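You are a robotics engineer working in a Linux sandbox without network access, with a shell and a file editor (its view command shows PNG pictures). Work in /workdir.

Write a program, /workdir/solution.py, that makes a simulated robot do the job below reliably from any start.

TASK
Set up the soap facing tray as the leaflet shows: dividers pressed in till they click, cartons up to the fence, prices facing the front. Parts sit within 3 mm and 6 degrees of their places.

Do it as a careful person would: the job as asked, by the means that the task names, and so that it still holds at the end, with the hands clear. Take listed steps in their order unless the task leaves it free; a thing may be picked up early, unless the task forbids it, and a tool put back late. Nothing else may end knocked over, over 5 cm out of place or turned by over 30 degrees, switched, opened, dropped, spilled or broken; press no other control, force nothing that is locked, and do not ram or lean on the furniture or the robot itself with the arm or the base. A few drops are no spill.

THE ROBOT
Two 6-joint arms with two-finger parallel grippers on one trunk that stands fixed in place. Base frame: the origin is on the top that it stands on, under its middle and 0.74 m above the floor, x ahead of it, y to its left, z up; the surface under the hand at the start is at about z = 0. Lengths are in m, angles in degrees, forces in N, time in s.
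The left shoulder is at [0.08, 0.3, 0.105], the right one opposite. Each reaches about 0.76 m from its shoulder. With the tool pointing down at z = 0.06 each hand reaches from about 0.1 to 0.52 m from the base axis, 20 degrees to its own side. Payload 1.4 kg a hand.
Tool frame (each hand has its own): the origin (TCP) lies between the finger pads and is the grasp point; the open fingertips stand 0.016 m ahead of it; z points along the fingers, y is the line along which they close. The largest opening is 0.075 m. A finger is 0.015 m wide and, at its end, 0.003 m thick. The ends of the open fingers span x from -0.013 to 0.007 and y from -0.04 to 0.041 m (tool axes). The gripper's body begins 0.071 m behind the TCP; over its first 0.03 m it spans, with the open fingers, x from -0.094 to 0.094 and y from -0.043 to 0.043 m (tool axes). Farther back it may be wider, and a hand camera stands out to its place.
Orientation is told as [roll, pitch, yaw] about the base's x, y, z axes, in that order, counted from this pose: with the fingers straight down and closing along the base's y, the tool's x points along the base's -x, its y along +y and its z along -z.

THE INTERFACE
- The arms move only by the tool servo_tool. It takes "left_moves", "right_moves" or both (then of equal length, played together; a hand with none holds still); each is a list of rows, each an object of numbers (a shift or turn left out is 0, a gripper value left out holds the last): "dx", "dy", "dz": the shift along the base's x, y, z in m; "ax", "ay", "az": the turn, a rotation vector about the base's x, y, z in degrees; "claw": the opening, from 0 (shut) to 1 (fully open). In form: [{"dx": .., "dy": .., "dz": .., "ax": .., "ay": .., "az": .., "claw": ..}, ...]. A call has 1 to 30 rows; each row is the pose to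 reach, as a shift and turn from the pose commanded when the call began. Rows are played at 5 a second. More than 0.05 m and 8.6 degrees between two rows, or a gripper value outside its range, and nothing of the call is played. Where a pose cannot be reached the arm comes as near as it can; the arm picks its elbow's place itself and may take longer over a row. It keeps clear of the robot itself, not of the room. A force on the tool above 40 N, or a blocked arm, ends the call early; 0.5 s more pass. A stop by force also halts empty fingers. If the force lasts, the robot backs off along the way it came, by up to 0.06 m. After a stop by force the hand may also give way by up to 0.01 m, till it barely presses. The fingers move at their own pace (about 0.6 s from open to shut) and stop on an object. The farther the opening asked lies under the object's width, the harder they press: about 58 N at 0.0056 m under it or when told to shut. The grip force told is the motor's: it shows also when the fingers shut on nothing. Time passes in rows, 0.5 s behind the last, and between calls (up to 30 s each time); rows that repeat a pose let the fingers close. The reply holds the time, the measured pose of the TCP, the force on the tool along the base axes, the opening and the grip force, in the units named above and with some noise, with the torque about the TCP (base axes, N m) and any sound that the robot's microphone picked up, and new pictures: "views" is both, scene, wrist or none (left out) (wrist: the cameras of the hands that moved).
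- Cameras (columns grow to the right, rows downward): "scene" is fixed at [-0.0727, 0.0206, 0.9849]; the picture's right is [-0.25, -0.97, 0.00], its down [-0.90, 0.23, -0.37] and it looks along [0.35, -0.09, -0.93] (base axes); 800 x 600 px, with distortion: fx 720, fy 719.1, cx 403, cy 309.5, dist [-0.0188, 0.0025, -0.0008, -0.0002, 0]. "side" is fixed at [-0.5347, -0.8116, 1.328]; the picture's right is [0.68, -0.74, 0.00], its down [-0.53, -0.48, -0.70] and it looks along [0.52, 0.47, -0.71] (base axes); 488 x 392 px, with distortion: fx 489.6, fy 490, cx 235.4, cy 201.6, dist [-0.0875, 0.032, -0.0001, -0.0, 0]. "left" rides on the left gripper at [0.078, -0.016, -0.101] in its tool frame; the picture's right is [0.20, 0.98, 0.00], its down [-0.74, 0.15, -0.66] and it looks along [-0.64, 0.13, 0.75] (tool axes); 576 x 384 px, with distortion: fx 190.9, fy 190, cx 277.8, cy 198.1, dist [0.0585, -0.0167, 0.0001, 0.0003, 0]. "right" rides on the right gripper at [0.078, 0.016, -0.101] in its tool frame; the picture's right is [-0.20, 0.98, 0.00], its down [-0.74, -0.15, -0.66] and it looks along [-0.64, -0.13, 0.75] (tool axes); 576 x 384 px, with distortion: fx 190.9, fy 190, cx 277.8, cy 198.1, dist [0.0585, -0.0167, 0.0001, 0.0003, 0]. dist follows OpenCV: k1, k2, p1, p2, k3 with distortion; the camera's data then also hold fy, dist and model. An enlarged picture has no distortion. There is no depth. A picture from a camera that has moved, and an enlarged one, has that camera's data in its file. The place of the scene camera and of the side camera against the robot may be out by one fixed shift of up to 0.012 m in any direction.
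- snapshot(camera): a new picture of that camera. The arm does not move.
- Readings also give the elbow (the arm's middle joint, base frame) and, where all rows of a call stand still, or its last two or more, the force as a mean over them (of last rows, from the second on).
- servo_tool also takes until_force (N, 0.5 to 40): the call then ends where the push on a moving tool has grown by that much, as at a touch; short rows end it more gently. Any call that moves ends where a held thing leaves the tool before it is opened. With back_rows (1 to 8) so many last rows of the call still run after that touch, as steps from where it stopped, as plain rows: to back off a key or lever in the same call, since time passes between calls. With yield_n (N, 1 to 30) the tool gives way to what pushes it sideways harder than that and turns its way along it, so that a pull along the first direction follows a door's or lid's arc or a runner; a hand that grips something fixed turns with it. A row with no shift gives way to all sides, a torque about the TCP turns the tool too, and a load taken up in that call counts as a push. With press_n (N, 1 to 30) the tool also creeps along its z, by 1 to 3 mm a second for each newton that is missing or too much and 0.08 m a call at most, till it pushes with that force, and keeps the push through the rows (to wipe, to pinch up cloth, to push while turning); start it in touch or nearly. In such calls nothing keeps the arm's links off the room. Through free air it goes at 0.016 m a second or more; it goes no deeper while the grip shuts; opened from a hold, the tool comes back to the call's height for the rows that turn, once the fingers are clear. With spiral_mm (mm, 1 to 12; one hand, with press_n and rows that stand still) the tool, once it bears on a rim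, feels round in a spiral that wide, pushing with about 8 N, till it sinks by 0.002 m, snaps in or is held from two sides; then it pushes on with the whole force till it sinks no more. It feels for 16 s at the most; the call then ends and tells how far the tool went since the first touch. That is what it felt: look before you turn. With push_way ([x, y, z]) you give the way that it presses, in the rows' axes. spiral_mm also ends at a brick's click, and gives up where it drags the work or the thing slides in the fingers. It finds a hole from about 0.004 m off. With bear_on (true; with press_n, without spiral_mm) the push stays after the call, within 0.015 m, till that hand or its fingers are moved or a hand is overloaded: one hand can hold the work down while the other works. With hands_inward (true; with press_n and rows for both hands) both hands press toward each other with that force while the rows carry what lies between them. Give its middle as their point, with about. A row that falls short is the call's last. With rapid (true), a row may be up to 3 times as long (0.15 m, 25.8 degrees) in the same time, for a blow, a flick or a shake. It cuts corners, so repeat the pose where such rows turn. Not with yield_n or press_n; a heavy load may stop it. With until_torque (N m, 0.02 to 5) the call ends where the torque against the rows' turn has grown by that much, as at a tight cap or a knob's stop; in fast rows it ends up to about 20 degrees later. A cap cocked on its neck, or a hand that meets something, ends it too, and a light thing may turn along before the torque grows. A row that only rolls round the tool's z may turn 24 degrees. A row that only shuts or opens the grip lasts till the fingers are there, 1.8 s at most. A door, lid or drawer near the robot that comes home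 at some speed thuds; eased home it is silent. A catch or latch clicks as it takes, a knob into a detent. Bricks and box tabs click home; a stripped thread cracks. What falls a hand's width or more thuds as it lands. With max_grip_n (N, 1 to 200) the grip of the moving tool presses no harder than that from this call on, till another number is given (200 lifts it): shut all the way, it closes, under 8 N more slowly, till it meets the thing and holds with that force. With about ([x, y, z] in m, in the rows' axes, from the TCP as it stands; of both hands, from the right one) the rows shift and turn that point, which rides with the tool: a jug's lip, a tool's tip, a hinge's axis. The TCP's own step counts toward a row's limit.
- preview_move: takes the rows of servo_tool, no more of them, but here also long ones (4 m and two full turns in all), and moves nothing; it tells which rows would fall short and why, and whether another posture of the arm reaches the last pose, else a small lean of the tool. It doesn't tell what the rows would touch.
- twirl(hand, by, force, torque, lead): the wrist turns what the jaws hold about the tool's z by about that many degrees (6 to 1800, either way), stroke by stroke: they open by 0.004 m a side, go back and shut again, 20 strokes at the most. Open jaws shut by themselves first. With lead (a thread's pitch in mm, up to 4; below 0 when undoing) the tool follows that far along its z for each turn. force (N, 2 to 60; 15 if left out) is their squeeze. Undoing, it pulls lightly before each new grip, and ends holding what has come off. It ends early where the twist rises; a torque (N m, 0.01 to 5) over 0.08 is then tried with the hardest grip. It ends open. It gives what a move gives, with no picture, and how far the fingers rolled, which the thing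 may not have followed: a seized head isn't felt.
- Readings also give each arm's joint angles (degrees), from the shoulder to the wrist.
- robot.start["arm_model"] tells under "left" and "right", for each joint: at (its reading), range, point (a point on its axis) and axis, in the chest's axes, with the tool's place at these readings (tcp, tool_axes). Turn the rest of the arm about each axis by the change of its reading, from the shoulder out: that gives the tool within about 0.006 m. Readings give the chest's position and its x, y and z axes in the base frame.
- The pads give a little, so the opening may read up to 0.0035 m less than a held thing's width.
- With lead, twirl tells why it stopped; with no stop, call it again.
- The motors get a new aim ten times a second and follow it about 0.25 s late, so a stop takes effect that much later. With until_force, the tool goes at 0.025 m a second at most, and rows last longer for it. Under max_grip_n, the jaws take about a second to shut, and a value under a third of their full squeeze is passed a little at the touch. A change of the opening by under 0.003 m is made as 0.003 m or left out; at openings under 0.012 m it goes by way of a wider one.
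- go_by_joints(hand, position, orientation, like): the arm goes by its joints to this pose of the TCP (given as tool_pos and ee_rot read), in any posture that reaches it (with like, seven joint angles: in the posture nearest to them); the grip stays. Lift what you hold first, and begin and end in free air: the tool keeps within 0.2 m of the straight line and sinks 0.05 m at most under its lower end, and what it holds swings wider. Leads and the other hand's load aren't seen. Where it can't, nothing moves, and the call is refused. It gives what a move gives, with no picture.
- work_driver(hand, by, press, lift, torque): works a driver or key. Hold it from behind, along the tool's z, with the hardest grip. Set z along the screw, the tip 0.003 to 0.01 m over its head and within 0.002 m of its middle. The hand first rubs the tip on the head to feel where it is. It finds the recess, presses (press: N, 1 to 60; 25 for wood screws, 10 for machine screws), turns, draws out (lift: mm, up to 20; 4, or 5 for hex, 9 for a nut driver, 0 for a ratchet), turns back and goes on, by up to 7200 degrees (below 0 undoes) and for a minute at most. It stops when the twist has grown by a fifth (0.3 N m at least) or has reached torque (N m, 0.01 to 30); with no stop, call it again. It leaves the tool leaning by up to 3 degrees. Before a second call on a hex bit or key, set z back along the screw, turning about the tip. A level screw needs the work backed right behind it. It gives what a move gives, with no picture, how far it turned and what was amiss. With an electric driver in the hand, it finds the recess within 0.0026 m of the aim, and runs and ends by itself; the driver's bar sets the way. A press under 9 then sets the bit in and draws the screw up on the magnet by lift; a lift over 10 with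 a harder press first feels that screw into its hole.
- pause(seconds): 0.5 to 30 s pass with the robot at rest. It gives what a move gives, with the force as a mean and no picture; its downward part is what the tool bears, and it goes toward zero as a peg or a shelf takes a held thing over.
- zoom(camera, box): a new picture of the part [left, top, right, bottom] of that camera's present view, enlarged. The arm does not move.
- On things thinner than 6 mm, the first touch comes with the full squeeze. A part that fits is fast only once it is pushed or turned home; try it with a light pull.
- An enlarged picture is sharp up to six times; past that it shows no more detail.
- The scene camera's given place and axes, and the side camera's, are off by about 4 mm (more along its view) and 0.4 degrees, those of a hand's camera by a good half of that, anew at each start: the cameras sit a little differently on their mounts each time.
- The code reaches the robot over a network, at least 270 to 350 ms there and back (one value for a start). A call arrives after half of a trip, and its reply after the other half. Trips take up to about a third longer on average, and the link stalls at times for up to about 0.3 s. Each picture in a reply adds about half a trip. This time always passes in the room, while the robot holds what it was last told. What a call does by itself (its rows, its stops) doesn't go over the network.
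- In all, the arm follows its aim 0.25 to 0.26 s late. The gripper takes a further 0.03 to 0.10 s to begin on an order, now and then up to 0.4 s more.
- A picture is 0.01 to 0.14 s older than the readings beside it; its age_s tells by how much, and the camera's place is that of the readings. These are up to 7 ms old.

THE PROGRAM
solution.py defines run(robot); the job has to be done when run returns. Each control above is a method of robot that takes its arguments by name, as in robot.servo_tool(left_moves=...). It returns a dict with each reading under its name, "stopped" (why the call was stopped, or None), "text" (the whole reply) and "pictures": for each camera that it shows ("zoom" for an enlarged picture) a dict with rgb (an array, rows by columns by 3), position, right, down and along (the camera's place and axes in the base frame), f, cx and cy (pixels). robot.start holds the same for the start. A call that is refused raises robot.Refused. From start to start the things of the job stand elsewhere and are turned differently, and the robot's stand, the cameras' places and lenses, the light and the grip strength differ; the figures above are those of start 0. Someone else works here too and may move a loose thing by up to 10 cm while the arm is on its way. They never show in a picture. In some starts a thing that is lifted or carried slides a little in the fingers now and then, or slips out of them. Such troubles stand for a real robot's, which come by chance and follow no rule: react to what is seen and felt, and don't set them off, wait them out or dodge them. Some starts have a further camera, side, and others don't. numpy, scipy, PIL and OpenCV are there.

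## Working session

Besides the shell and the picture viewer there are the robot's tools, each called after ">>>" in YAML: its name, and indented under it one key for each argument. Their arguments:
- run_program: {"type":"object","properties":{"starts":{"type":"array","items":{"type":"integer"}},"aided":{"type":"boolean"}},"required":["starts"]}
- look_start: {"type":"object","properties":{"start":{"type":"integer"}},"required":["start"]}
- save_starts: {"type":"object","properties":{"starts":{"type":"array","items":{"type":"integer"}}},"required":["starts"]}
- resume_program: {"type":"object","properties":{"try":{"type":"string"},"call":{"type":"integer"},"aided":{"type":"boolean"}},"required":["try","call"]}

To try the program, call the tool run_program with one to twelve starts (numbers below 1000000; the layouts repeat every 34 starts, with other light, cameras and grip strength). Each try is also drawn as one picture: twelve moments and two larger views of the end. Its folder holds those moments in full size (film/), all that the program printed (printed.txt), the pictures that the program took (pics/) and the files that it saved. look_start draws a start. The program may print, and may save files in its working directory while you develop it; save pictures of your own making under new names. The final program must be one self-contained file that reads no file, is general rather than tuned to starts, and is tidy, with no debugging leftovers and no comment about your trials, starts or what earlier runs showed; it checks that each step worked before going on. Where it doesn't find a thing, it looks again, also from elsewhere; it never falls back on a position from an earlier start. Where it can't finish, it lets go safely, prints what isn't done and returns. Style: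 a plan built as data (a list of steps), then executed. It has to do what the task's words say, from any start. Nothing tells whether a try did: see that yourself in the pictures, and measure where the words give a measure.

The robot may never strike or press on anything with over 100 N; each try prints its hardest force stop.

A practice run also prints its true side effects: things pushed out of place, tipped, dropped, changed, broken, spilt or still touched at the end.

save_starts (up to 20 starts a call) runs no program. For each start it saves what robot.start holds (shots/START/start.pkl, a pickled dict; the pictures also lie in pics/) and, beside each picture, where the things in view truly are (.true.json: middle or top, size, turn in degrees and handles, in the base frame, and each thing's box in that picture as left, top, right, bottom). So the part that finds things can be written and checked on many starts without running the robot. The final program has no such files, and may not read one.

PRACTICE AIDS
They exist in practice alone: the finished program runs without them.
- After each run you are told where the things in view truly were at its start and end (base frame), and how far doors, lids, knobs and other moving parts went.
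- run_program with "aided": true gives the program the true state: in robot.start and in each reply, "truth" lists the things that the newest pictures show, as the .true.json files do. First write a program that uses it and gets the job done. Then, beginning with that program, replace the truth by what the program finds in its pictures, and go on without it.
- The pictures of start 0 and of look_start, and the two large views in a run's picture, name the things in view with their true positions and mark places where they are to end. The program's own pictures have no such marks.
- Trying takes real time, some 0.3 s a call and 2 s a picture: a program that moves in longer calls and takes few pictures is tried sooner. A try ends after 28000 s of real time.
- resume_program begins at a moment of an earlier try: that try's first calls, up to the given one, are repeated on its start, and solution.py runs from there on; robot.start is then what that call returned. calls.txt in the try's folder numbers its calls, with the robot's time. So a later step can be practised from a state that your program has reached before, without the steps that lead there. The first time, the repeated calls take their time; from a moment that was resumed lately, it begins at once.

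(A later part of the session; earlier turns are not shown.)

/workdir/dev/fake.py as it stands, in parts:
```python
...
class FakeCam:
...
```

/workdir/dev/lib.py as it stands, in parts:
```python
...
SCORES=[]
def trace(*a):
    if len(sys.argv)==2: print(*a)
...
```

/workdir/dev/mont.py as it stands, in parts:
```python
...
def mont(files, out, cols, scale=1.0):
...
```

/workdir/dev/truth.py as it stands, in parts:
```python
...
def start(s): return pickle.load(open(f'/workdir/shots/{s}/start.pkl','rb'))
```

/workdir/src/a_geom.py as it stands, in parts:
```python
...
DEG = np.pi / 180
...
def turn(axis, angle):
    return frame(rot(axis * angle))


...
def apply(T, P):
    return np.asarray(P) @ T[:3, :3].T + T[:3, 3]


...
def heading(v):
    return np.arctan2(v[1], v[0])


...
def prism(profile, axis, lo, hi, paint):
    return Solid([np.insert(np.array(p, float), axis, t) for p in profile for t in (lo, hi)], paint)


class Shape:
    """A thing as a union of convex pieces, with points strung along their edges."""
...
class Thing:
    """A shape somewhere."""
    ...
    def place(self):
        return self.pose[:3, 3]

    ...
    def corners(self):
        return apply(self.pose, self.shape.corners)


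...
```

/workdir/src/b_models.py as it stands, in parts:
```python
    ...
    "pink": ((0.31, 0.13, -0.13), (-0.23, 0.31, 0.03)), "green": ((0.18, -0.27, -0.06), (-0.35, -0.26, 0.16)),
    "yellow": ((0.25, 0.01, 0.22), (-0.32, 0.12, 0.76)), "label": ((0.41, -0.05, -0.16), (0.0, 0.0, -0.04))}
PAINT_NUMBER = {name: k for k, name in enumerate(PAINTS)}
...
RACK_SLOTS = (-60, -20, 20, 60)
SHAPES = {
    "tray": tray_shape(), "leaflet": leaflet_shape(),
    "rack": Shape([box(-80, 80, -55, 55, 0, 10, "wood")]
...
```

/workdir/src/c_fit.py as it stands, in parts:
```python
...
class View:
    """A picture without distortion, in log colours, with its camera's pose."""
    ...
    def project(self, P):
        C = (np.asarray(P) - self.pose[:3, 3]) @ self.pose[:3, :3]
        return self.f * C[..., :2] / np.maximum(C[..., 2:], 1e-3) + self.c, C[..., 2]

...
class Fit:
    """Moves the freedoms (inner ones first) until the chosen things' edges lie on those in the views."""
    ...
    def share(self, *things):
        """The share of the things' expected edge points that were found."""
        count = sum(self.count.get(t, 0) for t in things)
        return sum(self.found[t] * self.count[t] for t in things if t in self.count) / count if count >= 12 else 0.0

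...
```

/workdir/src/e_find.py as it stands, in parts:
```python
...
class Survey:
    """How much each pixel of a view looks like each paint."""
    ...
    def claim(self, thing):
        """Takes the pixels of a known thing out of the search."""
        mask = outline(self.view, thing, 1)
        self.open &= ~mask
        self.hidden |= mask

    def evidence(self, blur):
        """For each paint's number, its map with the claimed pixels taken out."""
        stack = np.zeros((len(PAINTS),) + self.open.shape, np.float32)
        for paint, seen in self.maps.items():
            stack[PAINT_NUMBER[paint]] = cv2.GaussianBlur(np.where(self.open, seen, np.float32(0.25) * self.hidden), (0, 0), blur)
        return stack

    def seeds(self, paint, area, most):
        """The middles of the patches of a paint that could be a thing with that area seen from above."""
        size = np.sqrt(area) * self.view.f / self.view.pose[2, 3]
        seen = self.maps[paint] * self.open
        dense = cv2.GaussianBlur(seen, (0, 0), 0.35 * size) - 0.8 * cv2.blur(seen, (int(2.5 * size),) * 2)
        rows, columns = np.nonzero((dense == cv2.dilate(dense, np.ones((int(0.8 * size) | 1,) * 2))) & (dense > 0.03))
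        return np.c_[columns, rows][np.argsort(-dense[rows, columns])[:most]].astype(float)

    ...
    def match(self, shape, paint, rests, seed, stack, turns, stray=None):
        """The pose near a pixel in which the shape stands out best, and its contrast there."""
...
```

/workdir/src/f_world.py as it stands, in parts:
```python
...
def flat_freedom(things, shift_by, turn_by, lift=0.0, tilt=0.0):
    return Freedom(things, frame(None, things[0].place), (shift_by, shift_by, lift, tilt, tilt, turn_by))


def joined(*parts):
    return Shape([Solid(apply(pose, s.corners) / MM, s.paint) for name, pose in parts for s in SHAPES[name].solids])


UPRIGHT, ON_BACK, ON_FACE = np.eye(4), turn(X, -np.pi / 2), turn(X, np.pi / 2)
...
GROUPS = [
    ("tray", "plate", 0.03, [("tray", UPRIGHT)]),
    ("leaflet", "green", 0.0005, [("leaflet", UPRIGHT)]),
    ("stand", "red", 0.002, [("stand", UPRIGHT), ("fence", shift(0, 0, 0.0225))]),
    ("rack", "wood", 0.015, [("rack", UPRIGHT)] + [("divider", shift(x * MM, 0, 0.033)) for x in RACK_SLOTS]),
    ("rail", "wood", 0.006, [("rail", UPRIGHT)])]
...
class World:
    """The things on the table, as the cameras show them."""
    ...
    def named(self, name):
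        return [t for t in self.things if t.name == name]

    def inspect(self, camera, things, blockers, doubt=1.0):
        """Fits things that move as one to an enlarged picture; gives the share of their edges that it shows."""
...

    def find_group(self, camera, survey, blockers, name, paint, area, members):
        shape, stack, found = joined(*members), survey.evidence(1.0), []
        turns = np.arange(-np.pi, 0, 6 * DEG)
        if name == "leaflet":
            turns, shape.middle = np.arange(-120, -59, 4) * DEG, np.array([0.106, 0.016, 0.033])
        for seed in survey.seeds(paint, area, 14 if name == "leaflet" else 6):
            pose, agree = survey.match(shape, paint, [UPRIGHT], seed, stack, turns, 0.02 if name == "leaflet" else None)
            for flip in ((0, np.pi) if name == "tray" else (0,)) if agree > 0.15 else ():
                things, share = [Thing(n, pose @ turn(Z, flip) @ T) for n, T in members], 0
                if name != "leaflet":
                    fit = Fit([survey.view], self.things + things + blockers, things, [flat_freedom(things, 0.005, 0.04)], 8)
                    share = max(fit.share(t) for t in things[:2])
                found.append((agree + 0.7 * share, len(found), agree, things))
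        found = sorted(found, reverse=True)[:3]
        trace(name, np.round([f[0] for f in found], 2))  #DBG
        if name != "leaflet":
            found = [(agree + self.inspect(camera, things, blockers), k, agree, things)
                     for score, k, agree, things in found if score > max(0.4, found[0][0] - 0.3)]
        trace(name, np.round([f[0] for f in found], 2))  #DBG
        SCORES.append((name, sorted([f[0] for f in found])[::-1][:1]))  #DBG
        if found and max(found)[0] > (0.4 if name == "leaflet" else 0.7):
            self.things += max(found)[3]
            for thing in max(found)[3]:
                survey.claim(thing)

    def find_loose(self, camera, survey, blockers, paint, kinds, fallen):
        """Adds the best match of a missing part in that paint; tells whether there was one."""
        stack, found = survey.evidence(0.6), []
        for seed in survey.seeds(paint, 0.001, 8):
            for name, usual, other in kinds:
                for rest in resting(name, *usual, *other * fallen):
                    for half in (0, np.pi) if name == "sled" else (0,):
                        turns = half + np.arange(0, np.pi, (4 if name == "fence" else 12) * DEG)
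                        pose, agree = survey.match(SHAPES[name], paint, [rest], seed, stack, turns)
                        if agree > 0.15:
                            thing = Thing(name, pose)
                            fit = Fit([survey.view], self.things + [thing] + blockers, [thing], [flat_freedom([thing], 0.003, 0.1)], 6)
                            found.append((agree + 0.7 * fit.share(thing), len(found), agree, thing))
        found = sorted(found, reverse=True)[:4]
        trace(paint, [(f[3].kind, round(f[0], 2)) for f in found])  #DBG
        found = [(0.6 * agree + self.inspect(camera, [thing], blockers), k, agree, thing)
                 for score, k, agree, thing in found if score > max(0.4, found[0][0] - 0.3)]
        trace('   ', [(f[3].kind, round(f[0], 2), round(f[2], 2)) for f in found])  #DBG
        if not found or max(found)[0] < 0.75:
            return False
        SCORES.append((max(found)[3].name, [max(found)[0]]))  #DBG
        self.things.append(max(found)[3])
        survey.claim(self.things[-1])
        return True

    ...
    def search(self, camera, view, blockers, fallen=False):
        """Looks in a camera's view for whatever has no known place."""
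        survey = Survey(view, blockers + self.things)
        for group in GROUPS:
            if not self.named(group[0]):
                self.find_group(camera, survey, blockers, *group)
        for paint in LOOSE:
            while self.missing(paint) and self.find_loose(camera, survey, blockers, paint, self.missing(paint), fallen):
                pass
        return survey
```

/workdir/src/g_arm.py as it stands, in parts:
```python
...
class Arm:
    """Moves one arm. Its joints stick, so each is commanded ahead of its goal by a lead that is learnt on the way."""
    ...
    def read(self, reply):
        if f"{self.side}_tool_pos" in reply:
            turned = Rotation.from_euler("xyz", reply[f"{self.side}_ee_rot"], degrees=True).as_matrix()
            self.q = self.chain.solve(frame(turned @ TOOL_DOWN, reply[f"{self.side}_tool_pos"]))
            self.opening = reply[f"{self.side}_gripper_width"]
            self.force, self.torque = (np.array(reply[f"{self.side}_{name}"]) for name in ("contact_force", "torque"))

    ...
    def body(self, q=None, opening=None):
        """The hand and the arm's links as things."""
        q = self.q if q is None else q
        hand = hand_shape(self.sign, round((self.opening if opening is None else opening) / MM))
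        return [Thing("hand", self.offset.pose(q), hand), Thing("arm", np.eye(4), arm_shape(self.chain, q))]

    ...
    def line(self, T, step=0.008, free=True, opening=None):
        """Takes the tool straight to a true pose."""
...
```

View /workdir/v/a.png

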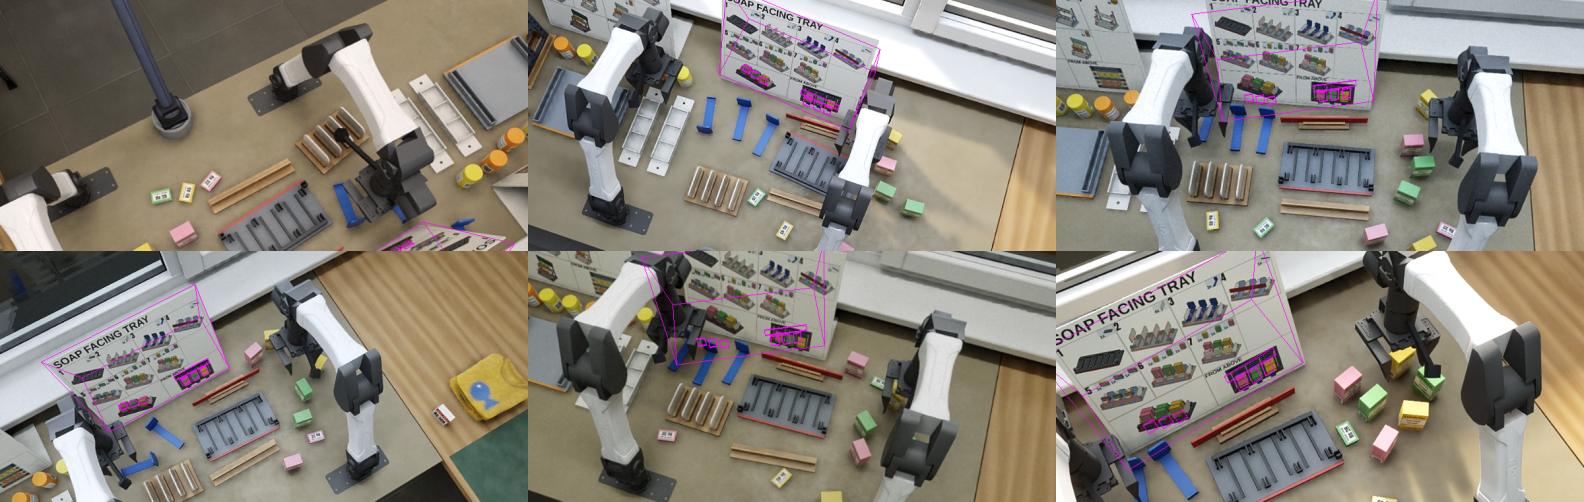

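```bash
cd /workdir && export OMP_NUM_THREADS=1 && cat > dev/ed.py <<'E'
def sub(f,a,b,n=1):
    f=f if '/' in f else __import__('glob').glob(f'/workdir/src/{f}*.py')[0]
    s=open(f).read(); assert s.count(a)>=1,(f,a); open(f,'w').write(s.replace(a,b) if n==0 else s.replace(a,b,n))
def between(f,a,b,new):
    """replace from the start of a up to (not including) b"""
    f=f if '/' in f else __import__('glob').glob(f'/workdir/src/{f}*.py')[0]
    s=open(f).read(); i=s.index(a); j=len(s) if b is None else s.index(b,i+1); open(f,'w').write(s[:i]+new+s[j:])
E
cat > dev/t_leaf.py <<'E'
from t_plan import *
from fake import *
import os
ims=[];ys=[]
for s in range(34):
    if os.path.exists(f'/workdir/parked/{s}.pkl'): c=FakeCam(s); pic=c.scene; st=c.start
    else: c=None; st=start(s); pic=st['pictures']['scene']
    v=View(pic); arms=[Arm(None,st,h) for h in('left','right')]
    if c:
        for a in arms: a.q=c.D[a.side][0]
    B=[t for a in arms for t in a.body()]; W=World(); S=Survey(v,B); W.find_leaflet(S,B)
    L=W.named('leaflet'); ys.append((s,*([round(heading(L[0].pose[:,0])/DEG,1),*np.round(L[0].place[:2],3).tolist()] if L else [])))
    if s in map(int,sys.argv[1:]):
        im=v.rgb[...,::-1].copy()
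        for t in L:
            for so in t.shape.solids:
                for i,j in so.edges: cv2.line(im,*[tuple(np.rint(v.project(apply(t.pose,so.corners[k]))[0]).astype(int)) for k in(i,j)],(255,0,255))
        ims.append(im[:330] if s!=5 else im[270:])
print([tuple(map(float,y)) for y in ys]); mont(ims,'/workdir/v/a.png',3,.66)
E
python - <<'E'
import sys; sys.path.insert(0,'dev')
from ed import *
sub('b_','''SHAPES = {
''','''SHEETS = [Shape([prism([(0, 0), (130, 266), (131, 266), (1, 0)], 0, -218, 218, paint)]) for paint in ("white", "sheet", "plate")]
SHAPES = {
''')
sub('b_','''    "yellow": ((0.25''','''    "sheet": ((0, -0.06, -0.2), (0, -0.06, -0.2)),
    "yellow": ((0.25''')
sub('f_','''    ("leaflet", "green", 0.0005, [("leaflet", UPRIGHT)]),
''','')
between('f_','    def find_group(','    def find_loose(','''    def find_leaflet(self, survey, blockers):
        """Finds the leaflet, which faces the robot, by its coloured drawings and then by its outline, in light or in shade."""
        shape, stack = joined(("leaflet", UPRIGHT)), survey.evidence(1.0)
        shape.middle = np.array([0.106, 0.016, 0.033])
        found = [survey.match(shape, "green", [UPRIGHT], seed, stack, np.arange(-93, -86, 3) * DEG, 0.02)
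                 for seed in survey.seeds("green", 0.0005, 14)]
        pose, agree = max(found, key=lambda f: f[1], default=(None, 0))
        if agree > 0.3:
            sheets = [Thing("sheet", pose, sheet) for sheet in SHEETS]
            scores = [Fit([survey.view], self.things + blockers + [t], [t], [flat_freedom([t], 0.008, 0.04)], 8).score for t in sheets]
            trace('leaflet', round(agree, 2), np.round(scores))  #DBG
            self.things.append(Thing("leaflet", sheets[np.argmax(scores)].pose))
            survey.claim(self.things[-1])

    def find_group(self, camera, survey, blockers, name, paint, area, members):
        shape, stack, found = joined(*members), survey.evidence(1.0), []
        for seed in survey.seeds(paint, area, 6):
            pose, agree = survey.match(shape, paint, [UPRIGHT], seed, stack, np.arange(-np.pi, 0, 6 * DEG))
            for flip in ((0, np.pi) if name == "tray" else (0,)) if agree > 0.15 else ():
                things = [Thing(n, pose @ turn(Z, flip) @ T) for n, T in members]
                fit = Fit([survey.view], self.things + things + blockers, things, [flat_freedom(things, 0.005, 0.04)], 8)
                found.append((agree + 0.7 * max(fit.share(t) for t in things[:2]), len(found), agree, things))
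        found = sorted(found, reverse=True)[:3]
        found = [(agree + self.inspect(camera, things, blockers), k, agree, things)
                 for score, k, agree, things in found if score > max(0.4, found[0][0] - 0.3)]
        trace(name, np.round([f[0] for f in found], 2))  #DBG
        SCORES.append((name, sorted([f[0] for f in found])[::-1][:1]))  #DBG
        if found and max(found)[0] > 0.7:
            self.things += max(found)[3]
            for thing in max(found)[3]:
                survey.claim(thing)

''')
sub('f_','''        for group in GROUPS:
''','''        if not self.named("leaflet"):
            self.find_leaflet(survey, blockers)
        for group in GROUPS:
''')
E
python dev/t_leaf.py 7 24 18 21 20 5 0 1 2
```

```text
[(0.0, -90.0, 0.55, 0.1), (1.0, -90.8, 0.551, 0.079), (2.0, -89.9, 0.56, 0.197), (3.0, -88.6, 0.561, 0.082), (4.0, -91.6, 0.558, 0.138), (5.0, -89.5, 0.541, 0.183), (6.0, -89.9, 0.554, 0.201), (7.0, -91.7, 0.555, -0.047), (8.0, -90.9, 0.552, 0.221), (9.0, -91.4, 0.557, 0.172), (10.0, -91.9, 0.576, 0.107), (11.0, -90.4, 0.562, 0.183), (12.0, -89.6, 0.542, 0.084), (13.0, -89.3, 0.559, 0.001), (14.0, -88.7, 0.546, 0.1), (15.0, -92.3, 0.556, 0.08), (16.0, -90.4, 0.541, 0.265), (17.0, -89.6, 0.543, 0.092), (18.0, -89.8, 0.566, 0.105), (19.0, -90.2, 0.57, 0.007), (20.0, -90.0, 0.548, 0.098), (21.0, -88.6, 0.554, 0.136), (22.0, -90.4, 0.538, 0.141), (23.0, -89.4, 0.56, 0.197), (24.0, -87.1, 0.56, 0.046), (25.0, -90.3, 0.559, 0.073), (26.0, -89.2, 0.562, 0.077), (27.0, -89.6, 0.562, 0.056), (28.0, -91.6, 0.542, 0.077), (29.0, -88.9, 0.556, 0.076), (30.0, -90.7, 0.565, 0.224), (31.0, -90.2, 0.563, 0.091), (32.0, -90.3, 0.549, 0.209), (33.0, -91.8, 0.548, 0.2)]
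```

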